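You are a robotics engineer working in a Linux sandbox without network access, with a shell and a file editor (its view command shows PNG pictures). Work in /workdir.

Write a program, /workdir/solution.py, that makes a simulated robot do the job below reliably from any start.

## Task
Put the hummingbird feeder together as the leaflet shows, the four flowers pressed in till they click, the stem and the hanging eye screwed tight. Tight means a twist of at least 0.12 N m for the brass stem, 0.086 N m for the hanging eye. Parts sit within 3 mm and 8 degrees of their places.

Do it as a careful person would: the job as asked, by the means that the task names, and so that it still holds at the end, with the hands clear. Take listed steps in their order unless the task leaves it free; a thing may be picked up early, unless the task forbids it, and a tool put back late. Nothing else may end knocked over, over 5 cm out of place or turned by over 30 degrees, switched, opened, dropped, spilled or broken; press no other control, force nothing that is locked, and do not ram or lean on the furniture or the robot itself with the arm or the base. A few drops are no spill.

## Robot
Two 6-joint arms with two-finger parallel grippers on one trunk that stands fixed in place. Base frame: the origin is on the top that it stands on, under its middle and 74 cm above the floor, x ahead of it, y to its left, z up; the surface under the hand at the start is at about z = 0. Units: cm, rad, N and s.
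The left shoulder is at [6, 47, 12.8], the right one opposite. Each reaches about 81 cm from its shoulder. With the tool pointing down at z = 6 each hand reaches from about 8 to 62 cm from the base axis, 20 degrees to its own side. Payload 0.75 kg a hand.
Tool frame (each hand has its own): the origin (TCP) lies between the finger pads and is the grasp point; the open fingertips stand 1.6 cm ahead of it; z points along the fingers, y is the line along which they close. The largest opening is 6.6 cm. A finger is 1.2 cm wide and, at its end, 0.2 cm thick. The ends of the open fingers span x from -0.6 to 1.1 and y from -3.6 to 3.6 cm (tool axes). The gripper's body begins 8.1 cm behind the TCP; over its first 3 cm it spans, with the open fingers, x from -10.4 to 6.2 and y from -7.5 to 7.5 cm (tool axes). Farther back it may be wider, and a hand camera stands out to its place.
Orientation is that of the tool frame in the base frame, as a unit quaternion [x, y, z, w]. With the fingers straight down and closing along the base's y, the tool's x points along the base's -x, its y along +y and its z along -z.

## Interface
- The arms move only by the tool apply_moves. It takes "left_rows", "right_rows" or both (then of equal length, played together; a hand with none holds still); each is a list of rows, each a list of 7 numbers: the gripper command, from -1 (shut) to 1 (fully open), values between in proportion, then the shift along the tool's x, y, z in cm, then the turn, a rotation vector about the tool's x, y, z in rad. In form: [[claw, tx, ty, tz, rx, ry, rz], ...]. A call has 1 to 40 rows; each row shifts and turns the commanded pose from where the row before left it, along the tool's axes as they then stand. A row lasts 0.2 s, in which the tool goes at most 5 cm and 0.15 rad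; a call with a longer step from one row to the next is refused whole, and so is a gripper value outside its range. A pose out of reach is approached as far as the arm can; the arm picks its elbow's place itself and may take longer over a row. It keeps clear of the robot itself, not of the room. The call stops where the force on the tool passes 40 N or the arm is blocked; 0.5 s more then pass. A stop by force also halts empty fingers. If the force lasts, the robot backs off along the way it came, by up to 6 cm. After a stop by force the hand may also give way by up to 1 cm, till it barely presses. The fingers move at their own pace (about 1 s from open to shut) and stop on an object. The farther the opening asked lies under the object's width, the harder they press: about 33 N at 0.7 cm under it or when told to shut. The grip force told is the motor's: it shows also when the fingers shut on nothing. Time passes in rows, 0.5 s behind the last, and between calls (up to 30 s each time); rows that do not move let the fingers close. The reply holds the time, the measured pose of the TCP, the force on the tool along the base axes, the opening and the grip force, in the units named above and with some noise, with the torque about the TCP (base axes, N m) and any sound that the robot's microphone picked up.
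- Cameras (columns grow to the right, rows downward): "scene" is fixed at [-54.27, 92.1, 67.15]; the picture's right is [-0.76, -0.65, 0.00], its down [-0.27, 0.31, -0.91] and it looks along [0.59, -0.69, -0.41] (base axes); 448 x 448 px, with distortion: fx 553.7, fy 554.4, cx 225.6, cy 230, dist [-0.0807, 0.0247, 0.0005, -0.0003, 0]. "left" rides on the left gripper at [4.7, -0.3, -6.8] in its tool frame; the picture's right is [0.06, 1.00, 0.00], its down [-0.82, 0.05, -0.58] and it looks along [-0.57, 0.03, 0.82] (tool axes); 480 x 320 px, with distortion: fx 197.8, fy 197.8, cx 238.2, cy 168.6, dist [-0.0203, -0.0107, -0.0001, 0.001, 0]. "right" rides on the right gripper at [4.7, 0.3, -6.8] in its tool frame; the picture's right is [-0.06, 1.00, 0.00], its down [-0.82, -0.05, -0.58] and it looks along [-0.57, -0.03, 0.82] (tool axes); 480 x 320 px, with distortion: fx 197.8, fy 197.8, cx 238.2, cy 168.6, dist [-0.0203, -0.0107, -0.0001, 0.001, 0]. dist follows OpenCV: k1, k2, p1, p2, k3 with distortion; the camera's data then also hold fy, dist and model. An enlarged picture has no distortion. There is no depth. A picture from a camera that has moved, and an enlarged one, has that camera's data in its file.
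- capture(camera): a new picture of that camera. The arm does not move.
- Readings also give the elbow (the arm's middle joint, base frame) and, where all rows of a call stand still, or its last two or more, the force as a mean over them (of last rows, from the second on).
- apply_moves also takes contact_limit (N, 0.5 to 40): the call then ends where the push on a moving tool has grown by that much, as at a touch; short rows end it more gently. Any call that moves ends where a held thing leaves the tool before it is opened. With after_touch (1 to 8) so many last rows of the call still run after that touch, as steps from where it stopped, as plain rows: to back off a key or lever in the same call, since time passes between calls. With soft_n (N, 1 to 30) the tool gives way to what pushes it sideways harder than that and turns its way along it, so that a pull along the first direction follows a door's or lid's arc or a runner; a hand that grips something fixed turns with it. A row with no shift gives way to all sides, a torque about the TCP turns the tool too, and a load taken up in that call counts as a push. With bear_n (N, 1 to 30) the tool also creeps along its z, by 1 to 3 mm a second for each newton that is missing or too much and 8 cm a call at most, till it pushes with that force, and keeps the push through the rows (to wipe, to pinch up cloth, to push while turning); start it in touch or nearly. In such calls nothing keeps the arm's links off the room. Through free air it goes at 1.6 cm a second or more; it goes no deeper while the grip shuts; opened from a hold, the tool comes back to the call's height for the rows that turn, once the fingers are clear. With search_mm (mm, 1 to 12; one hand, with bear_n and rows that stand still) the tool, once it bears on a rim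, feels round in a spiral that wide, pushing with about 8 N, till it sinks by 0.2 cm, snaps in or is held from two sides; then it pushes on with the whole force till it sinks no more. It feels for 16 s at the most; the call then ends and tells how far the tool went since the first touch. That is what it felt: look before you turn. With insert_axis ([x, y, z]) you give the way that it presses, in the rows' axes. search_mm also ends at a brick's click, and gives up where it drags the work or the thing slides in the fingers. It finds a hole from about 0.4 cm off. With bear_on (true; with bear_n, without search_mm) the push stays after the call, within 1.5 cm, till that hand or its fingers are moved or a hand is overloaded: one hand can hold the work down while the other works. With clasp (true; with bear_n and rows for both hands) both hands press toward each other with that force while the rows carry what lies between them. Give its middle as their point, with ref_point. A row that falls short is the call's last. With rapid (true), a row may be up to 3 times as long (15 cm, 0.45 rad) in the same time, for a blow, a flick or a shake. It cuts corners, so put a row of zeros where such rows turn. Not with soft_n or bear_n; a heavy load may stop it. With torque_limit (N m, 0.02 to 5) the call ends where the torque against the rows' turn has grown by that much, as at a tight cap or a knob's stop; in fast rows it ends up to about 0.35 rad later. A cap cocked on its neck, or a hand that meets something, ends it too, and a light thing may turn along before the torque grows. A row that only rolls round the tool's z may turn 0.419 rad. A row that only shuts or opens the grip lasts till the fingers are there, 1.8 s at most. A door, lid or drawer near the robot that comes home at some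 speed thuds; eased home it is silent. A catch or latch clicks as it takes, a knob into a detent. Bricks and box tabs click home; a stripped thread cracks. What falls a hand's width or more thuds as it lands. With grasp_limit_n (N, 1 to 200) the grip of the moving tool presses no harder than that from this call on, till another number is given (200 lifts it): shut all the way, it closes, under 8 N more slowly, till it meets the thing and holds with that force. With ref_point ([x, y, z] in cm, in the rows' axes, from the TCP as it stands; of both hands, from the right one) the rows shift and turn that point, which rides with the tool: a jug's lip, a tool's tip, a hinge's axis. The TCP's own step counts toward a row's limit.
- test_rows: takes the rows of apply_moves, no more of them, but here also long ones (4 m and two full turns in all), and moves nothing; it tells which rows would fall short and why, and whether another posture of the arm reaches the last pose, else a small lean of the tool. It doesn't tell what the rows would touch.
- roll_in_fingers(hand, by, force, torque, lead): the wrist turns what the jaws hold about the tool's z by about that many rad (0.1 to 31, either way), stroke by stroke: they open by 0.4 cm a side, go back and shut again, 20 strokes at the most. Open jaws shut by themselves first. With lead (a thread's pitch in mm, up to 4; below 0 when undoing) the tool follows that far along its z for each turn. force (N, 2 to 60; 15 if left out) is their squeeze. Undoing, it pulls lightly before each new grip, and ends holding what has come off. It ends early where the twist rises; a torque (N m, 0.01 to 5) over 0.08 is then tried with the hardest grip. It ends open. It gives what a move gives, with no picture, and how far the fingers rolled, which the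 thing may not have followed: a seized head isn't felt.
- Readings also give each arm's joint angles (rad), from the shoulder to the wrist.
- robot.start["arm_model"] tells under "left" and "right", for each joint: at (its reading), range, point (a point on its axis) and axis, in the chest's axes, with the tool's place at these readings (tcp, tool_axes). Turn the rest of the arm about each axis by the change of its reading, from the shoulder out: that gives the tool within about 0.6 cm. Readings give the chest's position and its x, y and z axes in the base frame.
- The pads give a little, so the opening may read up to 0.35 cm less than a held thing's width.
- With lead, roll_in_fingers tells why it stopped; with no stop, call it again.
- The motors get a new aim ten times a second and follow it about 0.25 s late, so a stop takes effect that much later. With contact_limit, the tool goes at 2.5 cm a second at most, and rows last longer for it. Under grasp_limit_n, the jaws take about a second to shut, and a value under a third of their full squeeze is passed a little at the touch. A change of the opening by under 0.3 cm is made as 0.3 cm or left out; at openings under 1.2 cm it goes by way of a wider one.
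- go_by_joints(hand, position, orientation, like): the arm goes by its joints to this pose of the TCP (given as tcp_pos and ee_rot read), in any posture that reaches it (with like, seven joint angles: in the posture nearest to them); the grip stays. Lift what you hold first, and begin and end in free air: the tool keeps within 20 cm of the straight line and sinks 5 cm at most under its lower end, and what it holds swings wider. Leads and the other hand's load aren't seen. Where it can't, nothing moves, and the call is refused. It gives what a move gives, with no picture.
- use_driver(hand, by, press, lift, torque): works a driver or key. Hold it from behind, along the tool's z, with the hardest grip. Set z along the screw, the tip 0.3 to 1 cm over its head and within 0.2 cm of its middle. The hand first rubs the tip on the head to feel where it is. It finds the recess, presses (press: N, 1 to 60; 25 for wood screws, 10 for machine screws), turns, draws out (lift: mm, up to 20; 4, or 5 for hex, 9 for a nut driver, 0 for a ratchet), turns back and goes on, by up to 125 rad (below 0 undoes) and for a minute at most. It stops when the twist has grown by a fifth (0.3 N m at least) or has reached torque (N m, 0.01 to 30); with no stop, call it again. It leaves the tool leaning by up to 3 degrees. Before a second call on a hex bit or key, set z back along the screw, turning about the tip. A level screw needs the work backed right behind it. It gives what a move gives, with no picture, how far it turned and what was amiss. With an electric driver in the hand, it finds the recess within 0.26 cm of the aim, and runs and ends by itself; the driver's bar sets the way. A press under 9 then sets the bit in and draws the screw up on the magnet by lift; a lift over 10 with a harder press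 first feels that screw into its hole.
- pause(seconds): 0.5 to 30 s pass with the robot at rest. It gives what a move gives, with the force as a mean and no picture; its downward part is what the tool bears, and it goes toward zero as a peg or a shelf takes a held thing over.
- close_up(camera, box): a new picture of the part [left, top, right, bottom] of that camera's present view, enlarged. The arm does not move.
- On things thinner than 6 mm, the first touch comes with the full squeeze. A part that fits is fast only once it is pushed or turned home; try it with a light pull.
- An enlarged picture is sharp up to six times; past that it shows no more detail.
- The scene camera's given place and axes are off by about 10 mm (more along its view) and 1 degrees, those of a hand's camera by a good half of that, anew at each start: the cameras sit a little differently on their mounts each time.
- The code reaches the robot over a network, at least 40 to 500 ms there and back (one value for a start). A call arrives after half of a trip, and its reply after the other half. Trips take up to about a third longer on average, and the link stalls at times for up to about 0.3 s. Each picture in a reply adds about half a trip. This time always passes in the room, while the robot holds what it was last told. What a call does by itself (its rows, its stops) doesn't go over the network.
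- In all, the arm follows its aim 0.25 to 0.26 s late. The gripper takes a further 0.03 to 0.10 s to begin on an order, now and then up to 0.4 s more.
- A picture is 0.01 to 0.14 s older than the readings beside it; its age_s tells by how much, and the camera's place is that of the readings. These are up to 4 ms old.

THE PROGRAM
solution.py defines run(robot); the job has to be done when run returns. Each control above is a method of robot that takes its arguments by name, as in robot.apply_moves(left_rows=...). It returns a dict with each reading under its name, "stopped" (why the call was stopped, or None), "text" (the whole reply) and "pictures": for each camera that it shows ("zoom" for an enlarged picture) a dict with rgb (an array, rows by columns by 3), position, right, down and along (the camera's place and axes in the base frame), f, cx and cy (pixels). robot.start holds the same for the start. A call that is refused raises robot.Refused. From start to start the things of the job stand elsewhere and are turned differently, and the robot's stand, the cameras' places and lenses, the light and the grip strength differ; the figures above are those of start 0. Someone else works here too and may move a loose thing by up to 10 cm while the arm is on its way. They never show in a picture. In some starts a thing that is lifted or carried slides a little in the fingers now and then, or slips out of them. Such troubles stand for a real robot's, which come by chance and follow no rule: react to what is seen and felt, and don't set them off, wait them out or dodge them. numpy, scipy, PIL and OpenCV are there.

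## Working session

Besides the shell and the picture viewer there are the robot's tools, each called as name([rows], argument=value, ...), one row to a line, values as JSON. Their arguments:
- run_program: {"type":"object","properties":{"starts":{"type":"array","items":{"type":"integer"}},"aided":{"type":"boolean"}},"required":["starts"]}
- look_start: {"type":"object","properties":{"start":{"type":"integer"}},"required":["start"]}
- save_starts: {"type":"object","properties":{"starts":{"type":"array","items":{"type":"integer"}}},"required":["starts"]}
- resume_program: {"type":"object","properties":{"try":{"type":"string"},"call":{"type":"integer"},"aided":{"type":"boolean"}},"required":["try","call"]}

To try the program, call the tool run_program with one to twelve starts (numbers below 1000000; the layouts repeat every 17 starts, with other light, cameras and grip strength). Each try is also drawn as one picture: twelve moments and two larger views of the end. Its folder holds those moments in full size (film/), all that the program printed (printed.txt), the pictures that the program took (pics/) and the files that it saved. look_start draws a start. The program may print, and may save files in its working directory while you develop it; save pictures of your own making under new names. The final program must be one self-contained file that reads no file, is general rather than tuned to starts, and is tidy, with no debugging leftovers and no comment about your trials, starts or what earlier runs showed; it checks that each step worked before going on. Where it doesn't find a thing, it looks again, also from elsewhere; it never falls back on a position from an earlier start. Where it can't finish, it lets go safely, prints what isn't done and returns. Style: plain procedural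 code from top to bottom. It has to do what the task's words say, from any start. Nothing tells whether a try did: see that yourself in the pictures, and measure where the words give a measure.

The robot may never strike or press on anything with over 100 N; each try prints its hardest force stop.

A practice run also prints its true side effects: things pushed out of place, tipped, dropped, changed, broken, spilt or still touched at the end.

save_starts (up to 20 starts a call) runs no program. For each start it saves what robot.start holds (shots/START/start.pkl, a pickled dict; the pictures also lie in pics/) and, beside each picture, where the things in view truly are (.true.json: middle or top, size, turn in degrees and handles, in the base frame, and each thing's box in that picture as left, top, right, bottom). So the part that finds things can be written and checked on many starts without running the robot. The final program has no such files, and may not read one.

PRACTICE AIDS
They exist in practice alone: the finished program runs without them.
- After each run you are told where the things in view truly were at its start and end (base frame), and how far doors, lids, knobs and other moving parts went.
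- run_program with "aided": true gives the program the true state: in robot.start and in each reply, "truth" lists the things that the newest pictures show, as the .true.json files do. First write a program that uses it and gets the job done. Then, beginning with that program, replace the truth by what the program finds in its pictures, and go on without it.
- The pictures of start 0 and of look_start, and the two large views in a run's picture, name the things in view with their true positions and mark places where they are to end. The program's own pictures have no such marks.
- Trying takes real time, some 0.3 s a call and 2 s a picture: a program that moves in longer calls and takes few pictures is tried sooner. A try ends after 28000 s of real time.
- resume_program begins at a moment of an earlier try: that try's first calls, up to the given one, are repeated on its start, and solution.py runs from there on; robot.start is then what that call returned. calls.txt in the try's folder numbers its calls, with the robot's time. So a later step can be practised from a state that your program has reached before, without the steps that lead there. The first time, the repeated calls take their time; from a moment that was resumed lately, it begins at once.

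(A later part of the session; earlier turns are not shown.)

```bash
cd /workdir && cat src/f_calibration.py src/g_finding.py; cat rv.py ed.py build.sh
```

```text
# ---------------------------------------------------------------- calibration

# Spread of the six joint offsets, the camera's shift and the camera's turn on its mount.
ERROR_SPREAD = np.array([0.03, 0.012, 0.012, 0.06, 0.025, 0.06] + [0.7] * 3 + [0.011] * 3)
FINGERTIP = np.array([0.79, 3.3, 1.5])
# Landmark kinds: height, how well it is known, and the pixel noise of a sighting.
LANDMARKS = {"cover": (1.35, 0.03, 0.3), "dish": (2.95, 0.1, 0.5), "moat": (1.0, 0.05, 0.4),
             "flower": (1.6, 0.7, 0.6), "socket": (1.6, 0.03, 0.4)}
# Survey poses of the left hand: x, y, z, yaw, lean toward x, lean toward y; mirrored for the right.
SURVEY = [(32, 7, 29, -0.2, -0.3, -0.3), (32, 4, 28, 2.6, 0.3, -0.3), (35, 21, 28, 2.7, 0.3, 0.0),
          (18, 16, 29, 2.5, 0.3, -0.2), (17, 11, 29, 3.0, 0.3, 0.3), (25, 7, 28, 3.0, 0.3, 0.2),
          (27, 7, 27, 0.5, 0.3, 0.1), (11, 7, 26, 0.6, -0.3, -0.3), (15, 16, 30, 0.8, -0.2, -0.3),
          (25, 27, 28, 1.0, -0.3, -0.2), (32, 31, 24, 0.3, -0.2, -0.2)]


def find_fingertips(views):
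    """Pixels of the open fingers' outer corners: the fingers are what stays dark in every picture."""
    light = np.sort([v["rgb"][..., 0] for v in views], axis=0)[-2]
    finger, table = np.percentile(light[110:220], [10, 75])
    dark = cv2.resize(light, None, fx=4, fy=4, interpolation=cv2.INTER_LINEAR) < (finger + table) / 2
    pixels = (np.argwhere(dark)[:, ::-1] + 0.5) / 4 - 0.5
    pixels = pixels[(pixels[:, 1] > 90) & (pixels[:, 1] < 210)]
    tips = []
    for side in (-1, 1):
        own = pixels[side * (pixels[:, 0] - light.shape[1] / 2) > 0]
        ahead = own @ [-0.7 * side, -1]
        tips.append(own[ahead > ahead.max() - 0.3].mean(axis=0))
    return np.array(tips)


def on_wood(view, spot, radius):
    """The share of bare wood on a ring round a spot of the table, as far as it is in sight."""
    points = circle(radius, 0, 40) + spot * [1, 1, 0]
    pixels = project(view, points)
    pixels = pixels[in_sight(view, points, pixels)]
    return np.sum(sample(colours(view)["wood"], pixels) > 0) / (len(pixels) + 4)


def find_big_part(view, kind):
    """Pixel of the middle of the cover, the dish or the moat, if this picture shows it well."""
    model, mask = single(kind), (colours(view)[COLOUR[kind]] > 0) & ~finger_mask(view)
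    _, _, stats, middles = cv2.connectedComponentsWithStats(cv2.morphologyEx(np.uint8(mask), cv2.MORPH_OPEN, np.ones((3, 3))))
    fits = []
    for area, middle in zip(stats[1:, 4], middles[1:]):
        spot = at_height(view, middle, 1.0) - UP
        size = area * (np.linalg.norm(spot - camera(view)[0]) / view["lens"][0, 0]) ** 2 / (np.pi * RADIUS[kind] ** 2)
        if 0.15 < size < 1.6 and on_wood(view, spot, RADIUS[kind] + 2) > 0.5:
            pose, found = locate(model, spun((spot, np.eye(3)), kind, 0.15), [view], 0.5 * RADIUS[kind], 1.5, [0.05, 0.05, 0.1])
            fits.append((found * len(outline(model, pose, view)[0]) / len(outline(model, pose, view, True)[0]), pose))
    found, pose = max(fits, key=lambda each: each[0], default=(0, None))
    return [(kind, project(view, middle_of(model, pose)))] if found > 0.35 else []


def find_landmarks(view):
    """(kind, pixel) of the things in a picture that mark fixed points."""
    light = np.log(view["rgb"][..., 0] + 8)
    shade = cv2.medianBlur((light * 40).astype(np.uint8), 21) / np.float32(40) - light
    found = [("flower", b["pixel"]) for b in blobs(view, colours(view)["yellow"] - 0.08, 1.6)
             if 4.0 < b["area"] < 9.0 and b["fill"] > 0.85 and b["on wood"] > 0.6]
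    found += [("socket", b["pixel"]) for b in blobs(view, shade - 0.3, 1.6)
              if 0.4 < b["area"] < 1.6 and b["fill"] > 0.92 and b["on wood"] > 0.8]
    return found + [each for kind in ("cover", "dish", "moat") for each in find_big_part(view, kind)]


def group_sightings(views, gates):
    """Group the landmarks of all pictures by where they fall on the table."""
    groups = []
    for kind, gate in gates.items():
        seen = [(i, pixel) for i, view in enumerate(views) for k, pixel in view["landmarks"] if k == kind]
        spots = np.reshape([at_height(views[i], pixel, LANDMARKS[kind][0]) for i, pixel in seen], (-1, 3))
        left = np.ones(len(seen), bool)
        while left.any():
            near = (np.linalg.norm(spots[:, None] - spots, axis=2) < gate) & left & left[:, None]
            members = np.flatnonzero(near[near.sum(axis=1).argmax()])
            left[members] = False
            if len({seen[m][0] for m in members}) > 2:
                groups.append({"kind": kind, "point": np.median(spots[members], axis=0),
                               "seen": [seen[m] for m in members]})
    return groups


def adjust(views, groups):
    """Fit both arms' errors and the landmarks' places to the sightings and the fingertips."""
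    q, lens = (np.array([v[key] for v in views]) for key in ("q", "lens"))
    pos, rot = (np.array([v["read"][k] for v in views]) for k in (0, 1))
    own = {hand: np.array([v["hand"] == hand for v in views]) for hand in HANDS}
    which = np.array([i for g in groups for i, _ in g["seen"]], int)
    what = np.array([n for n, g in enumerate(groups) for _ in g["seen"]], int)
    pixels = np.reshape([pixel for g in groups for _, pixel in g["seen"]], (-1, 2))
    height, slack, noise = np.reshape([LANDMARKS[g["kind"]] for g in groups], (-1, 3)).T

    def misfit(x):
        cam_pos, cam_rot, points, parts = pos.copy(), rot.copy(), x[24:].reshape(-1, 3), []
        for hand, errors in zip(HANDS, x[:24].reshape(2, 12) * ERROR_SPREAD):
            mine = own[hand]
            cam_pos[mine], cam_rot[mine] = true_cameras(hand, q[mine], pos[mine], rot[mine], errors)
            tcp, tool, _ = forward(hand, q[mine] + errors[:6])
            tips = tcp[:, None] + FINGERTIP * [[1, -1, 1], [1, 1, 1]] @ np.swapaxes(tool, 1, 2)
            image = (tips - cam_pos[mine, None]) @ cam_rot[mine] @ np.swapaxes(lens[mine], 1, 2)
            parts.append((np.mean(image[..., :2] / image[..., 2:], axis=0) - state["tips"][hand]).ravel() / 0.4)
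        image = ((points[what] - cam_pos[which])[:, None] @ cam_rot[which] @ np.swapaxes(lens[which], 1, 2))[:, 0]
        off = (image[:, :2] / image[:, 2:] - pixels) / noise[what, None]
        off /= (1 + (off ** 2).sum(axis=1, keepdims=True) / 4) ** 0.3
        return np.concatenate([off.ravel(), *parts, x[:24], (points[:, 2] - height) / slack])

    start = np.concatenate([state["errors"][hand] / ERROR_SPREAD for hand in HANDS] + [g["point"] for g in groups])
    x = least_squares(misfit, start, method="lm", max_nfev=40 * len(start)).x
    state["errors"] = dict(zip(HANDS, x[:24].reshape(2, 12) * ERROR_SPREAD))
    for group, point in zip(groups, x[24:].reshape(-1, 3)):
        group["point"] = point
    for view in views:
        view.pop("fingers", None)
        view.pop("camera", None)


def survey_pose(hand, x, y, z, yaw, lean_x, lean_y):
    side = SIDE[hand]
    return np.array([x, side * y, z], float), pointing_down(side * yaw, (lean_x, side * lean_y))


def calibrate(views):
    """Find both arms' joint offsets and camera mounts from the survey's pictures."""
    for hand in HANDS:
        own = [v for v in views if v["hand"] == hand]
        learn_wood(hand, own)
        state["tips"][hand] = find_fingertips(own)
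    adjust(views, [])
    for view in views:
        view["landmarks"] = find_landmarks(view)
    single_parts = dict.fromkeys(("cover", "dish", "moat"), 8.0)
    for gates in (single_parts, single_parts | {"flower": 2.2}, dict.fromkeys(LANDMARKS, 1.6), dict.fromkeys(LANDMARKS, 1.2)):
        groups = group_sightings(views, gates)
        adjust(views, groups)
    return groups


# ---------------------------------------------------------------- finding things

PLAN_CELL = 0.25
PLAN = np.stack(np.meshgrid(np.arange(-20, 66, PLAN_CELL), np.arange(-62, 62, PLAN_CELL), indexing="ij"), axis=-1)
BLOCK = np.array([5.0, 10.5, 1.6])  # half width, half length, height
SOCKETS = np.array([[-2.6, y] for y in (-7.5, -2.5, 2.5, 7.5)])
# How far each part's axis may be tipped when it lies at rest.
REST_TILTS = {"dish": [0], "cover": [0], "flower": [0, np.pi, 0.92, 1.5], "stem": [0, 1.66], "moat": [0, np.pi, 1.47],
              "eye": [0, 1.81, 1.5]}
LIKELY, CERTAIN = 0.8, 1.2  # scores of recognise
NEEDED = {"cover": 1, "dish": 1, "moat": 1, "stem": 1, "flower": 4, "eye": 1}


def plan_cells(points):
    cells = np.round((points[..., :2] - PLAN[0, 0]) / PLAN_CELL).astype(int)
    return tuple(np.moveaxis(np.clip(cells, 0, np.subtract(PLAN.shape[:2], 1)), -1, 0))


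def blurred(image, width):
    return cv2.GaussianBlur(np.float32(image), (0, 0), width / PLAN_CELL)


def plan_view(views):
    """The tints of the table from straight above, as the median of the views; those of wood where none sees it."""
    points = np.dstack([PLAN, np.full(PLAN.shape[:2], 1.2)]).reshape(-1, 3)
    layers = []
    for view in views:
        pixels = project(view, points)
        seen = in_sight(view, points, pixels) & (unit(points - camera(view)[0])[:, 2] < -0.45)
        layer = cv2.remap(np.float32(np.dstack(against_wood(view))), np.float32(pixels.reshape(PLAN.shape)), None, cv2.INTER_LINEAR)
        layers.append(np.where(seen.reshape(*PLAN.shape[:2], 1), layer, np.inf))
    count = np.isfinite(layers).sum(axis=0)
    middle = np.take_along_axis(np.sort(layers, axis=0), np.array([np.maximum(count - 1, 0) // 2, count // 2]), axis=0)
    return np.moveaxis(np.where(count > 0, middle.mean(axis=0), 0), -1, 0), count[..., 0]


def shade(plan):
    """How much darker than their surroundings the spots of the plan are."""
    return cv2.medianBlur(np.uint8(np.clip(plan[2] * 50 + 180, 0, 255)), 25) / 50 - 3.6 - plan[2]


def filled_hull(mask):
    """The convex hull of a mask's largest patch."""
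    borders = cv2.findContours(np.uint8(mask), cv2.RETR_EXTERNAL, cv2.CHAIN_APPROX_SIMPLE)[0]
    hull = np.zeros(mask.shape, np.uint8)
    if borders:
        cv2.fillConvexPoly(hull, cv2.convexHull(max(borders, key=cv2.contourArea)), 1)
    return hull > 0


def grown(mask, by):
    return distance_transform_edt(~mask, sampling=PLAN_CELL) <= by


def find_table(plan, count):
    """The open table top, and the heights of what stands fixed on it: the robot's feet and the leaflet."""
    maps = surfaces(*plan)
    bases = np.min([np.linalg.norm(PLAN - spot[:2], axis=2) for spot in state["shoulder"].values()], axis=0)
    feet = np.select([np.linalg.norm(PLAN, axis=2) < 5, bases < 7, bases < 10.5], [45, 18, 2.5])
    top = filled_hull(~grown((maps["wood"] < 0) | (count == 0), 0.5))
    rim = grown(~top | (PLAN[..., 0] > PLAN[-2, 0, 0]), 1.5)
    paper = grown(~grown((maps["pale"] < 0) | (plan[2] < -0.6), 0.3), 0.8) & top & (PLAN[..., 0] > 20)
    patches = cv2.connectedComponents(np.uint8(paper))[1]
    leaflet = filled_hull(np.isin(patches, patches[paper & rim]))
    depth = np.cumsum(grown(leaflet, 0.5), axis=0) * PLAN_CELL
    return ~grown(~top | (feet > 0) | (depth > 0), 0.5), np.maximum(np.minimum(2.1 * depth, 28), feet)


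def find_block(plan):
    """The pose of the drying block, by its row of sockets and its outline."""
    dark = np.minimum(blurred(shade(plan), 0.25) - blurred(abs(shade(plan)), 1.2), 0.3) * state["table"]
    edges = np.minimum(np.hypot(*np.gradient(blurred(plan[2], 0.2))), 0.1)
    rim = np.vstack([np.linspace(-BLOCK[:2], BLOCK[:2] * way, 20) for way in ([1, -1], [-1, 1])])
    spots, best = PLAN[dark > 0.05], (-np.inf, None)
    for rot in about(2, np.arange(0, 2 * np.pi, 0.02)):
        middles = spots - rot[:2, :2] @ SOCKETS[1]
        score = dark[plan_cells(middles[:, None] + SOCKETS @ rot[:2, :2].T)].sum(axis=1)
        score += 5 * edges[plan_cells(middles[:, None] + np.vstack([rim, -rim]) @ rot[:2, :2].T)].mean(axis=1)
        if score.max() > best[0]:
            best = score.max(), (np.append(middles[score.argmax()], 0), rot)
    return best[1]


def on_block(points, margin=0.0):
    pos, rot = state["block"]
    return np.all(abs((points[..., :2] - pos[:2]) @ rot[:2, :2]) < BLOCK[:2] + margin, axis=-1)


def likely_spots(plan, kind):
    """Where on the table the plan has this kind of part's colour, the best first."""
    maps = surfaces(*plan)
    match = np.clip(maps[COLOUR[kind]] / 0.1 + 0.5, 0, 1)
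    if COLOUR[kind] == "brass":
        match = np.maximum(match, np.clip(shade(plan) / 0.4 - 0.4, 0, 1)) * (np.maximum(maps["green"], maps["red"]) < 0)
    match = blurred(match * state["table"], 0.55 * RADIUS[kind])
    size = 2 * int(RADIUS[kind] / PLAN_CELL) + 1
    peaks = (match == cv2.dilate(match, np.ones((size, size)))) & (match > 0.2)
    return [np.append(spot, 0) for spot in PLAN[peaks][np.argsort(-match[peaks])]]


def resting(kind, spot, rot, floor):
    """The pose of a part turned by rot that lies on a floor with its middle over spot."""
    middle = rot @ UP * LENGTH[kind] / 2
    return np.append(spot[:2] - middle[:2], floor - (skin(kind) @ rot[2]).min()), rot


def floors_at(spot):
    """The heights of what a part near this spot may lie on."""
    return [floor for floor, there in ((0, not on_block(spot, -1.5)), (BLOCK[2], on_block(spot, 1.0))) if there]


def recognise(kind, spot, views, within):
    """Score and pose of the way of lying near a spot that explains the pictures best."""
    found = []
    for floor in floors_at(spot):
        for tilt in REST_TILTS[kind]:
            level = abs(np.sin(tilt)) < 0.1
            rots = about(2, np.arange(0, 0.1 if level else 2 * np.pi, 0.2)) @ about(0, tilt)
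            poses = [resting(kind, spot, rot, floor) for rot in rots]
            if level or kind == "flower":
                poses = [each for pose in poses for each in spun(pose, kind, 0.2 if level else 0.42)]
            give = (0.25, [0.03, 0.03, 0.2]) if level else (0.6, 0.2)
            pose, share = locate(single(kind), poses, views, within, [1, 1, give[0]], give[1])
            found.append((share + np.mean([search(single(kind), [pose], view, 0)[0][0] for view in views]), pose))
            if found[-1][0] > CERTAIN and level:
                return found[-1]
    return max(found, key=lambda each: each[0])


def best_views(views, spot, radius, count):
    """The views that show a spot whole and from nearest by."""
    points = circle(radius, 1.5, 12) + spot
    worth = [in_sight(view, points, project(view, points)).mean() ** 4 / np.linalg.norm(spot - camera(view)[0]) for view in views]
    return [views[i] for i in np.argsort(worth)[::-1][:count]]


def centre(part):
    return middle_of(single(part["kind"]), part["pose"])


def part_points(part):
    return placed(skin(part["kind"]), compose(tool_pose(part["hand"]), part["held"]) if "held" in part else part["pose"])


def surroundings(part, margin):
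    return np.vstack([part_points(part)[::5] + way for way in circle(margin, 0, 6)])


def grounded(kind, pose):
    """A pose as it was seen, set down on what the part lies on."""
    lowest = placed(skin(kind), pose)[:, 2].min()
    return shifted(pose, UP * min((floor - lowest for floor in floors_at(middle_of(single(kind), pose))), key=abs))


def unclaimed(spot, parts):
    """Whether none of these parts stands on a spot."""
    return all(np.linalg.norm((centre(part) - spot)[:2]) > min(RADIUS[part["kind"]], 3) + 0.6 for part in parts)


def spot_parts(kind, views, plan, others):
    """The parts of a kind that the views show, apart from the others, the surest first."""
    found = []
    for spot in [spot for spot in likely_spots(plan, kind) if unclaimed(spot, others)][:7]:
        score, pose = recognise(kind, spot, best_views(views, spot, RADIUS[kind] + 1, 4), 1.5 + 0.1 * RADIUS[kind])
        found.append({"kind": kind, "pose": grounded(kind, pose), "score": score})
        if sum(part["score"] > 1.0 for part in found) >= NEEDED[kind]:
            break
    found.sort(key=lambda part: -part["score"])
    return [part for i, part in enumerate(found) if part["score"] > LIKELY - 0.2 and unclaimed(centre(part), found[:i])]


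def take_stock(views):
    """Note the table, the block and all parts."""
    plan, count = plan_view(views)
    state["table"], state["fixtures"] = find_table(plan, count)
    state["block"], state["parts"] = find_block(plan), []
    for kind, needed in NEEDED.items():
        state["parts"] += spot_parts(kind, views, plan, state["parts"])[:needed]
"""view fits of a full run: python3 rv.py run n1 n2 ..."""
from off import *
from common import grid
import copy
class Run:
    def __init__(s, name):
        s.name = name; s.D = pickle.load(open(glob.glob('runs/%s/log.pkl' % name)[0], 'rb')); s.log = s.D['log']
    def at(s, n):
        """state and view at picture call n"""
        C.begin(Fake(s.D['start'])); C.state.update(copy.deepcopy(s.D['fixed']))
        C.state['reading'] = next((r for _, _, r in s.log[:n][::-1] if 'left_joint angles' in r), s.D['start'])
        name, kw, r = s.log[n - 1]; C.state.update(copy.deepcopy(r.get('state', {}))); C.state['errors'] = s.D['fixed']['errors']
        if not r['pictures']: return None
        v = C.make_view(kw['camera'], dec(list(r['pictures'].values())[0])); v['truth'] = r.get('truth') or []; v['n'] = n
        return v
    def events(s, n): return [e for e in s.D['events'] if e[0] == n]
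def full(v, items, k=2, text=''):
    im = cv2.resize(np.clip(v['rgb'], 0, 255).astype(np.uint8), None, fx=k, fy=k, interpolation=cv2.INTER_CUBIC)
    for (m, p), cl in zip(items, [(0, 255, 255), (255, 0, 255), (0, 255, 0)] * 3):
        for x, y in (C.outline(m, p, v)[2] + .5) * k - .5: cv2.circle(im, (int(x * 8), int(y * 8)), 7, cl, -1, cv2.LINE_AA, 3)
    cv2.putText(im, text, (2, 14), 0, 0.5, (255, 255, 255), 1, cv2.LINE_AA); return im
def items_of(R, n):
    out = []
    for _, name, pose, kind in R.events(n):
        if name in ('sight_held', 'sight_loose'): out.append((C.single(kind), pose))
        if name == 'sight_feeder': out.append((C.shape(*[(k, round(p['seat'][0][2], 1)) for k in ('cover', 'dish', 'stem', 'moat') for p in C.fitted(k)]), pose))
    return out
if __name__ == '__main__':
    ims = []; crop = False
    for a in sys.argv[1:]:
        if a == '-c': crop = True
        elif '_' in a: R = Run(a)
        else:
            v = R.at(int(a)); it = items_of(R, int(a))
            ims.append(draw(v, it[:1], 400, text=a) if crop else full(v, it, 1.5, R.name + ' ' + a))
    grid(ims, 4 if crop else 2)
def sub(f,a,b,n=1):
    f='/workdir/src/'+f if '/' not in f else f
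    import glob; f=glob.glob(f+'*')[0]
    s=open(f).read(); assert s.count(a)>=1,(f,a); open(f,'w').write(s.replace(a,b) if n==0 else s.replace(a,b,n))
def cut(f,start,end):
    import glob; f=glob.glob('/workdir/src/'+f+'*')[0]
    s=open(f).read(); i=s.index(start); j=s.index(end,i+1) if end else len(s); t=s[i:j]; open(f,'w').write(s[:i]+s[j:]); return t
def put(f,name,text):
    """replace a whole top-level function"""
    import glob,re; f=glob.glob('/workdir/src/'+f+'*')[0]
    s=open(f).read(); i=s.index('def %s('%name); m=re.search(r'\n\n\n(?=\S)',s[i:]); j=i+m.start() if m else len(s.rstrip('\n'))
    open(f,'w').write(s[:i]+text.strip('\n')+s[j:])
#!/bin/bash
# ./build.sh [extra.py]  -> dev build; ./build.sh final -> final build
cd /workdir
if [ "$1" = final ]; then cat src/[a-z]_*.py > solution.py; else cat src/[a-z]_*.py $1 src/dev.py > solution.py; fi
cat src/[a-z]_*.py > core.py
python3 -m py_compile solution.py
```

```bash
cd /workdir && cat runs/033_start12/printed.txt | grep -v '^\s*$' | cut -c1-190
```

```text
  52   133  take_stock: cover1[27 30] dish1[39  6] moat1[ 42 -26] stem0[ 28 -13] flower0[ 39 -12] flower0[19  3] flower1[24 14] flower1[27  1] eye97[ 14 -15]
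  52   133  set_dish =====
  52   133   choose_site: [18.  0.  0.]
  52   133   take flower
  56   171    identify: left 1.57 flower [18.92  3.19  0.92] t0 | true t0 err [ 0.32 -0.51 -0.18]  grip {'cost': 0.27, 'yaw': 4.97, 'tilt': 0.0, 'ready': 1.0, 'putting tilt': -0.01}
  59   173    sight_loose: 0.74 flower [18.89  3.21  0.98] t1 | true t0 err [ 0.29 -0.49 -0.12]
  66   182    sink: True gap 0.03 L tip [18.81  3.23  1.11] push 2.3 w 4.80
  70   185    sight_held: 0.69 flower [18.74  3.33  5.11] t0 | true t3 err [ 0.34 -0.57 -0.19]  held [0.18 0.   2.77] ax [-0.01 -0.  ]
  70   185   take: L tip [18.71  3.46  5.23] push -7.8 w 2.67 True skew 0.01 foot [0.18 0.   2.77]
  70   185   put_down flower
  74   190    sight_held: 0.68 flower [10.03 12.37  3.31] t4 | true t5 err [ 0.23 -0.53 -0.09]  held [0.25 0.   2.77] ax [-0.01 -0.  ]
  83   201    sink: False gap 0.89 L tip [ 9.98 13.21  1.11] push 10.2 w 2.67
  86   204   put_down: flower [ 9.99 13.13  1.1 ] t0 | true t0 err [ 0.19 -0.47  0.  ]
  86   204   take flower
  90   209    identify: left 1.59 flower [26.95  1.26  0.94] t0 | true t0 err [ 0.35 -0.44 -0.16]  grip {'cost': 0.39, 'yaw': 5.5, 'tilt': 0.0, 'ready': 1.0, 'putting tilt': -0.0}
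  93   211    sight_loose: 0.75 flower [26.97  1.25  0.96] t0 | true t0 err [ 0.37 -0.45 -0.14]
 103   224    sink: True gap -0.46 L tip [26.78  1.45  0.6 ] push -3.4 w 4.77
 107   226    sight_held: 0.71 flower [26.89  1.3   5.18] t0 | true t0 err [ 0.49 -0.4  -0.22]  held [ 0.08 -0.04  2.28] ax [0.01 0.01]
 107   226   take: L tip [26.76  1.48  4.82] push -7.8 w 2.54 True skew -0.01 foot [ 0.08 -0.04  2.28]
 107   226   put_down flower
 113   239    sight_held: 0.73 flower [40.31 20.31  2.87] t3 | true t3 err [ 0.11  0.01 -0.13]  held [0.13 0.09 2.29] ax [0.   0.01]
 120   247    sink: False gap 0.91 L tip [40.02 20.41  0.65] push 10.4 w 2.54
 124   252   put_down: flower [39.91 20.57  1.1 ] t0 | true t0 err [ 0.11 -0.03  0.  ]
 124   252   take dish
 127   260    identify: left 1.13 dish [39.44  6.45  2.93] t2 | true t0 err [ 0.24 -0.35 -0.07]  grip {'cost': 0.33, 'yaw': 5.24, 'tilt': 0.0, 'ready': 1.0, 'putting tilt': 0.0}
 129   263    sight_loose: 0.57 dish [39.41  6.49  3.06] t2 | true t0 err [ 0.21 -0.31  0.06]
 135   270    sink: True gap 0.05 L tip [39.26  6.52  2.56] push 3.1 w 4.46
 138   273    sight_held: 0.51 dish [39.12  6.5   7.17] t3 | true t0 err [ 0.22 -0.3   0.07]  held [ 0.03 -0.05  3.86] ax [ 0.05 -0.  ]
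 138   273   take: L tip [39.11  6.62  6.53] push -7.8 w 1.71 True skew -0.05 foot [ 0.03 -0.05  3.86]
 138   273   put_down dish
 141   282    sight_held: 0.50 dish [17.89 -0.47  5.46] t2 | true t4 err [ 0.19 -0.37  0.06]  held [0.21 0.   3.86] ax [ 0.05 -0.  ]
 151   293    sink: False gap 1.05 L tip [17.75  0.1   2.38] push 9.3 w 1.71
 154   296   put_down: dish [17.73  0.07  2.95] t0 | true t0 err [ 0.23 -0.33 -0.05]
 154   296  fit_cover =====
 154   296   take cover
Trouble: the cover is not where it was
 165   316  look_around =====
 217   444  look_around: cover0[21 26] dish0[18  0] moat1[ 42 -26] stem0[ 28 -13] flower0[40 20] flower0[ 39 -12] flower0[24 14] flower1[10 13] eye94[ 14 -15]
 217   444  set_dish =====
 217   444   choose_site: [17.74  0.03  0.  ]
 217   444  fit_cover =====
 217   444   take cover
 220   462    identify: left 1.57 cover [21.15 25.58  1.37] t0 | true t0 err [ 0.25 -0.32 -0.03]  grip {'cost': 0.19, 'yaw': 5.24, 'tilt': 0.0, 'ready': 1.0, 'putting tilt': -0.0}
 222   464    sight_loose: 0.66 cover [21.14 25.58  1.35] t0 | true t0 err [ 0.24 -0.32 -0.05]
 227   469    sink: True gap 0.05 L tip [21.18 25.66  1.46] push 4.2 w 5.58
 230   472    sight_held: 0.58 cover [21.01 25.78  5.32] t1 | true t1 err [ 0.21 -0.42  0.02]  held [ 0.19 -0.03  2.96] ax [-0.   -0.01]
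 230   472   take: L tip [20.98 25.89  5.37] push -8.8 w 3.41 True skew 0.00 foot [ 0.19 -0.03  2.96]
 232   480   enter cover
 236   489    sight_held: 0.60 cover [17.73 -0.11  9.26] t1 | true t1 err [ 0.33 -0.31 -0.04]  held [ 0.28 -0.01  2.98] ax [-0.  0.]
 238   489    sight_held: 0.75 cover [17.67 -0.02  9.2 ] t1 | true t1 err [ 0.27 -0.22 -0.1 ]  held [ 0.28 -0.01  2.98] ax [-0.  0.]
 238   489    sight_feeder: 0.71 dish [17.81  0.22  3.16] t2 | true t0 err [ 0.31 -0.18  0.16] lean [ 0.   -0.03]
 238   489    aim: move [-0.19 -0.19 -3.84] true [-0.15 -0.17 -3.9 ]
 263   518    sink: True gap 0.00 L tip [17.8   0.22  4.16] push -1.0 w 3.41
 272   528   sink: False gap 0.48 L tip [17.86  0.22  3.44] push 11.9 w 3.44
 277   532   sight_feeder: 0.66 cover [18.08 -0.53  3.39] t0 | true t0 err [ 0.28 -0.33 -0.11] lean [ 0.01 -0.  ]
 277   532  fit_flower =====
 277   532   take flower
 284   555    identify: left 1.51 flower [10.06 13.15  0.93] t0 | true t0 err [ 0.26 -0.45 -0.17]  grip {'cost': 0.22, 'yaw': 4.97, 'tilt': 0.0, 'ready': 1.0, 'putting tilt': 0.01}
 287   557    sight_loose: 0.75 flower [10.07 13.14  0.98] t0 | true t0 err [ 0.27 -0.46 -0.12]
 293   565    sink: True gap 0.06 L tip [10.04 13.13  1.14] push 0.3 w 4.84
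 297   568    sight_held: 0.72 flower [10.02 13.3   4.79] t0 | true t1 err [ 0.32 -0.6  -0.21]  held [ 0.25 -0.02  2.81] ax [-0.01 -0.  ]
 297   568   take: L tip [10.03 13.36  4.95] push -7.8 w 2.67 True skew 0.01 foot [ 0.25 -0.02  2.81]
 297   568   enter flower
 303   582    sight_held: 0.70 flower [18.2   2.28  6.46] t0 | true t1 err [ 0.3  -0.52 -0.14]  held [ 0.28 -0.04  2.82] ax [-0.01 -0.  ]
 303   582    sight_feeder: 0.72 cover [18.04 -0.58  3.39] t0 | true t0 err [ 0.24 -0.38 -0.11] lean [-0.  0.]
 303   582    aim: move [ 1.95  0.35 -2.23] true z -2.30
 318   601    sink: False gap 0.50 L tip [17.35  4.18  4.31] push 11.1 w 2.67
 320   601    sight_held: 0.52 flower [17.03  4.73  4.13] t0 | true t1 err [ 0.03 -0.07  0.63]  held [ 0.93 -0.16  2.82] ax [-0.01 -0.  ]
 320   601    sight_feeder: 0.69 cover [18.06 -0.62  3.37] t0 | true t0 err [ 0.36 -0.72 -0.13] lean [-0. -0.]
 320   601    aim: move [-0.76 -0.14  0.1 ] true z 0.80
 324   604    sight_held: 0.72 flower [17.77  2.41  6.23] t1 | true t1 err [ 0.37 -0.49 -0.17]  held [ 0.24 -0.02  2.82] ax [-0.  0.]
 324   604    sight_feeder: 0.70 cover [17.97 -0.26  3.4 ] t0 | true t0 err [ 0.27 -0.36 -0.1 ] lean [-0.  0.]
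 324   604    aim: move [ 2.06 -0.02 -1.98] true z -2.10
 337   620    sink: False gap 0.50 L tip [17.24  4.48  4.31] push 11.2 w 2.67
 339   620    sight_held: 0.72 flower [17.22  4.46  4.12] t0 | true t1 err [ 0.32 -0.54 -0.08]  held [ 0.3  -0.02  2.84] ax [-0.01  0.  ]
 339   620    sight_feeder: 0.68 cover [17.95 -0.26  3.44] t1 | true t0 err [ 0.25 -0.46 -0.06] lean [ 0.01 -0.01]
 339   620    aim: move [-0.87 -2.11  0.19] true z 0.10
 343   624    sight_held: 0.74 flower [17.64  2.88  6.13] t0 | true t0 err [ 0.34 -0.62 -0.17]  held [ 0.23 -0.02  2.84] ax [-0.01  0.  ]
 343   624    sight_feeder: 0.71 cover [17.91  0.02  3.42] t0 | true t0 err [ 0.31 -0.38 -0.08] lean [ 0. -0.]
 343   624    aim: move [ 1.85  0.   -1.85] true z -2.00
 358   642    sink: False gap 0.43 L tip [17.09  4.97  4.3 ] push 11.4 w 2.67
 360   642    sight_held: 0.74 flower [17.1   4.88  4.11] t1 | true t1 err [ 0.3  -0.52 -0.19]  held [ 0.22 -0.01  2.84] ax [-0.01 -0.  ]
 360   642    sight_feeder: 0.70 cover [17.9   0.02  3.44] t1 | true t0 err [ 0.3  -0.38 -0.06] lean [ 0.01 -0.01]
 360   642    aim: move [-0.22  0.02  0.23] true z 0.00
 364   646    sight_held: 0.71 flower [17.5   3.11  6.18] t0 | true t1 err [ 0.4  -0.59 -0.22]  held [ 0.23 -0.03  2.85] ax [-0.01 -0.  ]
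 364   646    sight_feeder: 0.73 cover [17.92  0.02  3.41] t0 | true t0 err [ 0.32 -0.38 -0.09] lean [0. 0.]
 364   646    aim: move [ 1.58 -0.07 -1.92] true z -2.10
 377   661    sink: True gap -0.15 L tip [17.14  4.78  3.7 ] push 0.2 w 2.67
 379   661    sight_held: 0.73 flower [17.12  4.72  3.5 ] t1 | true t1 err [ 0.32 -0.58 -0.2 ]  held [ 0.26 -0.03  2.85] ax [-0.01 -0.  ]
 379   661    sight_feeder: 0.70 cover [17.84  0.17  3.43] t1 | true t0 err [ 0.24 -0.43 -0.07] lean [-0.01  0.01]
 379   661    aim: move [-0.7  -2.13  0.73] true z 0.60
 383   665   heard: snap
 383   666   press_home: True L tip [17.15  4.81  3.41] push 8.6 w 2.67
 388   671   sight_feeder: 0.67 cover [18.19  0.43  3.42] t0 | true t0 err [ 0.29 -0.37 -0.08] lean [-0.   -0.01]
 388   671  fit_flower =====
 388   671   take flower
 393   684    identify: right 1.54 flower [ 38.93 -11.49   0.87] t0 | true t0 err [ 0.33 -0.09 -0.23]  grip {'cost': 0.25, 'yaw': 1.05, 'tilt': 0.0, 'ready': 1.0, 'putting tilt': -0.0}
 396   687    sight_loose: 0.71 flower [ 38.92 -11.49   0.92] t1 | true t0 err [ 0.32 -0.09 -0.18]
 403   695    sink: True gap 0.04 R tip [ 38.83 -11.37   1.06] push 3.7 w 4.80
 407   698    sight_held: 0.63 flower [ 38.84 -11.54   5.32] t0 | true t3 err [ 0.34 -0.04 -0.28]  held [ 0.26 -0.03  2.77] ax [-0.01  0.01]
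 407   698   take: R tip [ 38.8  -11.57   5.44] push -5.5 w 2.70 True skew 0.01 foot [ 0.26 -0.03  2.77]
 407   698   enter flower
 413   707    sight_held: 0.62 flower [18.82 -2.59  6.08] t1 | true t3 err [ 0.22 -0.09 -0.22]  held [ 0.4  -0.07  2.78] ax [-0.02  0.01]
 413   707    sight_feeder: 0.66 cover [18.2   0.56  3.33] t0 | true t0 err [ 0.3  -0.24 -0.17] lean [0. 0.]
 413   707    aim: move [ 1.5   0.02 -1.9 ] true z -1.90
 426   722    sink: True gap -0.20 R tip [18.79 -4.26  3.52] push -1.9 w 2.70
 428   722    sight_held: 0.51 flower [18.83 -4.4   3.4 ] t1 | true t2 err [ 0.23 -0.2  -0.2 ]  held [ 0.45 -0.06  2.77] ax [-0.01  0.01]
 428   722    sight_feeder: 0.70 cover [18.18  0.24  3.3 ] t1 | true t0 err [ 0.18 -0.26 -0.2 ] lean [-0.    0.01]
 428   722    aim: move [ 0.04 -0.42  0.82] true z 0.80
 431   725   heard: snap
 431   726   press_home: True R tip [18.82 -4.24  3.34] push 6.4 w 2.70
 435   729   sight_feeder: 0.67 cover [18.62  0.17  3.34] t1 | true t0 err [ 0.22 -0.23 -0.16] lean [-0.01  0.01]
 435   729  fit_flower =====
 435   729   take flower
 441   743    identify: left 1.59 flower [40.09 20.2   0.94] t0 | true t0 err [ 0.29 -0.4  -0.16]  grip {'cost': 0.27, 'yaw': 5.24, 'tilt': 0.0, 'ready': 1.0, 'putting tilt': 0.0}
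 444   746    sight_loose: 0.75 flower [40.09 20.23  1.  ] t0 | true t0 err [ 0.29 -0.37 -0.1 ]
 452   756    sink: True gap -0.10 L tip [40.03 20.29  1.  ] push 0.6 w 4.77
 456   759    sight_held: 0.72 flower [39.87 20.34  4.76] t0 | true t0 err [ 0.37 -0.46 -0.14]  held [0.1  0.   2.65] ax [ 0. -0.]
 456   759   take: L tip [39.77 20.51  4.76] push -6.9 w 2.64 True skew -0.00 foot [0.1  0.   2.65]
 456   759   enter flower
 462   769    sight_held: 0.71 flower [15.34 -1.47  6.09] t0 | true t0 err [ 0.44 -0.37 -0.11]  held [ 0.23 -0.07  2.66] ax [-0.  0.]
 462   769    sight_feeder: 0.65 cover [18.74  0.11  3.49] t1 | true t0 err [ 0.34 -0.29 -0.01] lean [ 0.   -0.01]
 462   769    aim: move [ 1.5  -0.12 -1.73] true z -1.90
 476   786    sink: True gap 0.05 L tip [14.08 -0.45  3.82] push 4.7 w 2.64
 478   786    sight_held: 0.70 flower [14.18 -0.52  3.82] t1 | true t1 err [ 0.48 -0.42 -0.18]  held [ 0.18 -0.01  2.66] ax [ 0. -0.]
 478   786    sight_feeder: 0.62 cover [18.72  0.22  3.47] t1 | true t0 err [ 0.32 -0.28 -0.03] lean [-0.01 -0.  ]
 478   786    aim: move [0.08 0.05 0.45] true z 0.40
 481   789   heard: snap
 481   790   press_home: True L tip [14.04 -0.38  3.29] push 11.2 w 2.64
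 485   794   sight_feeder: 0.70 cover [18.3  -0.18  3.38] t0 | true t0 err [ 0.3  -0.38 -0.12] lean [ 0. -0.]
 485   794  fit_flower =====
 485   794   take flower
 489   800    identify: left 1.53 flower [23.64 14.03  0.91] t0 | true t0 err [ 0.34 -0.47 -0.19]  grip {'cost': 0.28, 'yaw': 4.97, 'tilt': 0.0, 'ready': 1.0, 'putting tilt': 0.01}
 492   802    sight_loose: 0.76 flower [23.62 14.    0.97] t1 | true t0 err [ 0.32 -0.5  -0.13]
 499   811    sink: True gap 0.02 L tip [23.71 13.89  1.08] push 3.1 w 4.80
 503   814    sight_held: 0.71 flower [23.49 14.13  4.69] t0 | true t0 err [ 0.29 -0.47 -0.21]  held [ 0.27 -0.03  2.64] ax [-0.01  0.  ]
 503   814   take: L tip [23.5  14.17  4.68] push -8.0 w 2.60 True skew 0.01 foot [ 0.27 -0.03  2.64]
 503   814   enter flower
 507   820    sight_held: 0.70 flower [24.71  0.48  6.47] t1 | true t1 err [ 0.41 -0.22 -0.13]  held [0.43 0.   2.65] ax [-0.01  0.  ]
 507   820    sight_feeder: 0.65 cover [18.25 -0.12  3.53] t0 | true t0 err [ 0.25 -0.32  0.03] lean [0.01 0.  ]
 507   820    aim: move [ 1.84 -0.25 -2.11] true z -2.30
 522   839    sink: True gap -0.14 L tip [22.98  0.91  3.61] push -0.9 w 2.60
 524   839    sight_held: 0.72 flower [22.94  0.93  3.62] t1 | true t1 err [ 0.44 -0.27 -0.18]  held [0.34 0.01 2.64] ax [-0.01  0.  ]
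 524   839    sight_feeder: 0.55 cover [18.27 -0.05  3.38] t1 | true t0 err [ 0.37 -0.35 -0.12] lean [-0.01 -0.  ]
 524   839    aim: move [0.06 0.06 0.66] true z 0.50
 529   843   heard: snap
 529   844   press_home: True L tip [22.94  0.95  3.3 ] push 10.4 w 2.60
 530   844   heard: pop
 531   845   heard: snap
 534   849   sight_feeder: 0.66 cover [18.23 -0.88  3.46] t0 | true t0 err [ 0.33 -0.38 -0.04] lean [ 0. -0.]
 534   849  fit_stem =====
 534   849   take stem
 539   862    identify: right 1.73 stem [ 27.63 -13.34   7.21] t0 | true t0 err [ 0.23 -0.14 -0.09]  grip {'cost': 0.14, 'yaw': 1.05, 'tilt': 0.0, 'ready': 1.0, 'putting tilt': 0.0}
 542   864    sight_loose: 0.84 stem [ 27.67 -13.33   7.18] t0 | true t0 err [ 0.27 -0.13 -0.12]
 550   875    sink: True gap 0.06 R tip [ 27.69 -13.44   6.94] push 3.5 w 4.00
 554   877    sight_held: 0.78 stem [ 27.58 -13.58  11.27] t1 | true t1 err [ 0.38 -0.08 -0.23]  held [0.16 0.01 7.  ] ax [-0.   -0.01]
 554   877   take: R tip [ 27.48 -13.7   11.02] push -6.8 w 1.30 True skew 0.00 foot [0.16 0.01 7.  ]
 554   877   enter stem
 559   893    sight_held: 0.75 stem [16.93 -1.34 13.79] t0 | true t0 err [ 0.13 -0.34 -0.21]  held [0.23 0.02 7.03] ax [-0. -0.]
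 559   893    sight_feeder: 0.75 cover [18.05 -0.87  3.4 ] t1 | true t0 err [ 0.15 -0.37 -0.1 ] lean [0.01 0.01]
 559   893    aim: move [ 1.23 -0.11 -2.24] true [ 1.21 -0.06 -2.4 ]
 571   909    sink: True gap 0.02 R tip [18.25 -0.87 10.81] push -1.0 w 1.30
 573   909    sight_held: 0.77 stem [18.17 -0.94 11.03] t1 | true t2 err [ 0.07 -0.34 -0.27]  held [0.2  0.02 7.03] ax [-0.  0.]
 573   909    sight_feeder: 0.76 cover [18.08 -1.02  3.38] t1 | true t0 err [ 0.18 -0.32 -0.12] lean [0.01 0.01]
 573   909    aim: move [ 0.04 -0.03  0.49] true [-0.22  0.    0.4 ]
 573   909   hold_feeder =====
Trouble: the left hand finds no room
 581   928  look_around =====
 633  1056  look_around: cover0[18 -1] dish0[18 -1] stem0[18 -1] flower0[13 -2] flower0[19 -6] flower0[23  0] flower0[17  4] moat1[ 42 -26] eye94[ 14 -15]
 633  1056  fit_moat =====
 633  1056   take moat
 637  1064    identify: right 1.82 moat [ 42.54 -26.04   0.86] t1 | true t0 err [ 0.44 -0.24 -0.14]  grip {'cost': 0.19, 'yaw': 0.26, 'tilt': 0.0, 'ready': 1.0, 'putting tilt': -0.01}
 640  1066    sight_loose: 0.85 moat [ 42.55 -26.05   0.89] t1 | true t0 err [ 0.45 -0.25 -0.11]
 649  1077    sink: True gap -0.19 R tip [ 42.46 -26.14   0.4 ] push -0.1 w 6.60
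 653  1080    sight_held: 0.82 moat [ 42.48 -26.19   5.16] t1 | true t1 err [ 0.38 -0.19 -0.14]  held [ 0.21 -0.01  2.  ] ax [0.01 0.  ]
 653  1080   take: R tip [ 42.4  -26.2    4.61] push -5.8 w 5.27 True skew -0.01 foot [ 0.21 -0.01  2.  ]
 653  1080   enter moat
 657  1088    sight_held: 0.79 moat [20.71 -2.49 19.3 ] t1 | true t1 err [ 0.31 -0.29 -0.1 ]  held [0.24 0.03 2.05] ax [ 0.01 -0.  ]
 657  1088    sight_feeder: 0.75 cover [18.22 -0.99  3.36] t0 | true t0 err [ 0.22 -0.29 -0.14] lean [-0.    0.01]
 657  1088    aim: move [ 2.95 -0.1  -2.19] true [ 2.83 -0.1  -2.2 ]
 671  1106    sink: True gap 0.05 R tip [18.19 -0.82 15.51] push 4.3 w 5.27
 673  1106    sight_held: 0.82 moat [18.29 -0.85 16.  ] t1 | true t1 err [ 0.29 -0.35 -0.2 ]  held [0.2  0.02 2.06] ax [ 0.01 -0.  ]
 673  1106    sight_feeder: 0.79 cover [18.26 -1.01  3.42] t1 | true t0 err [ 0.26 -0.31 -0.08] lean [-0.01  0.02]
 673  1106    aim: move [ 0.14 -0.04  1.16] true [-0.1   0.17  1.1 ]
 684  1119   sink: False gap 1.03 R tip [18.19 -0.93 13.83] push 9.7 w 5.21
 688  1123   sight_feeder: 0.54 cover [18.29 -1.05  3.75] t0 | true t0 err [ 0.29 -0.35  0.25] lean [0.   0.01]
 688  1123  fit_eye =====
 688  1123   take eye
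 694  1143    identify: right 1.67 eye [ 13.98 -15.29   0.37] t101 | true t104 err [ 0.38 -0.39 -0.33]  grip {'cost': 9.45, 'yaw': -2.48, 'tilt': -0.66, 'ready': 0.0, 'putting tilt': 0.87}
 697  1146    sight_loose: 0.77 eye [ 13.96 -15.25   0.57] t101 | true t104 err [ 0.36 -0.35 -0.13]
 705  1156    sink: True gap -0.03 R tip [ 15.17 -14.31   0.35] push 2.4 w 4.03
 709  1159    sight_held: 0.77 eye [ 13.77 -15.77   4.18] t101 | true t103 err [ 0.27 -0.27 -0.32]  held [1.   0.04 1.41] ax [-0.89 -0.01]
 709  1159   take: R tip [ 15.02 -14.71   4.05] push -7.0 w 1.86 False skew 1.11 foot [1.   0.04 1.41]
 709  1159   put_down eye
 717  1187    sight_held: 0.78 eye [  9.97 -14.05   3.95] t15 | true t17 err [ 0.47 -0.15 -0.15]  held [0.91 0.07 1.41] ax [-0.9  -0.01]
 725  1196    sink: False gap 0.82 R tip [ 10.24 -14.66   0.49] push 10.2 w 1.86
 729  1201   put_down: eye [ 10.24 -14.57   2.15] t0 | true t0 err [ 1.64 -0.07 -0.05]
 729  1201   take eye
 735  1216    identify: right 1.49 eye [  8.89 -14.88   2.09] t1 | true t0 err [ 0.29 -0.38 -0.11]  grip {'cost': 0.53, 'yaw': 5.4, 'tilt': 0.0, 'ready': 1.0, 'putting tilt': 0.0}
 738  1219    sight_loose: 0.74 eye [  8.83 -14.85   2.12] t2 | true t0 err [ 0.23 -0.35 -0.08]
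 746  1229    sink: True gap -0.05 R tip [  8.9  -14.89   0.27] push 2.2 w 3.97
 750  1232    sight_held: 0.70 eye [  8.84 -15.11   6.01] t2 | true t0 err [ 0.24 -0.31 -0.09]  held [0.37 0.03 1.73] ax [ 0.04 -0.01]
 750  1232   take: R tip [  8.88 -15.26   4.03] push -7.8 w 1.74 True skew -0.04 foot [0.37 0.03 1.73]
 750  1232   enter eye
Trouble: the right hand finds no room
 753  1236  put_down eye
 759  1254   sight_held: 0.71 eye [  7.57 -14.03   3.92] t2 | true t3 err [ 0.27 -0.33 -0.08]  held [0.47 0.03 1.72] ax [ 0.05 -0.02]
 766  1262   sink: False gap 0.93 R tip [  7.55 -14.6    0.11] push 9.4 w 1.74
 769  1266  put_down: eye [  7.73 -14.64   2.15] t0 | true t0 err [ 0.23 -0.24 -0.05]
 771  1275  look_around =====
 823  1402  look_around: cover0[18 -1] dish0[18 -1] stem0[18 -1] flower0[14 -1] flower0[18 -6] flower0[23 -1] flower0[18  4] moat0[18 -1] eye1[  8 -15]
 calls 823 real 1494 cpu 86 clock 1402.3
```

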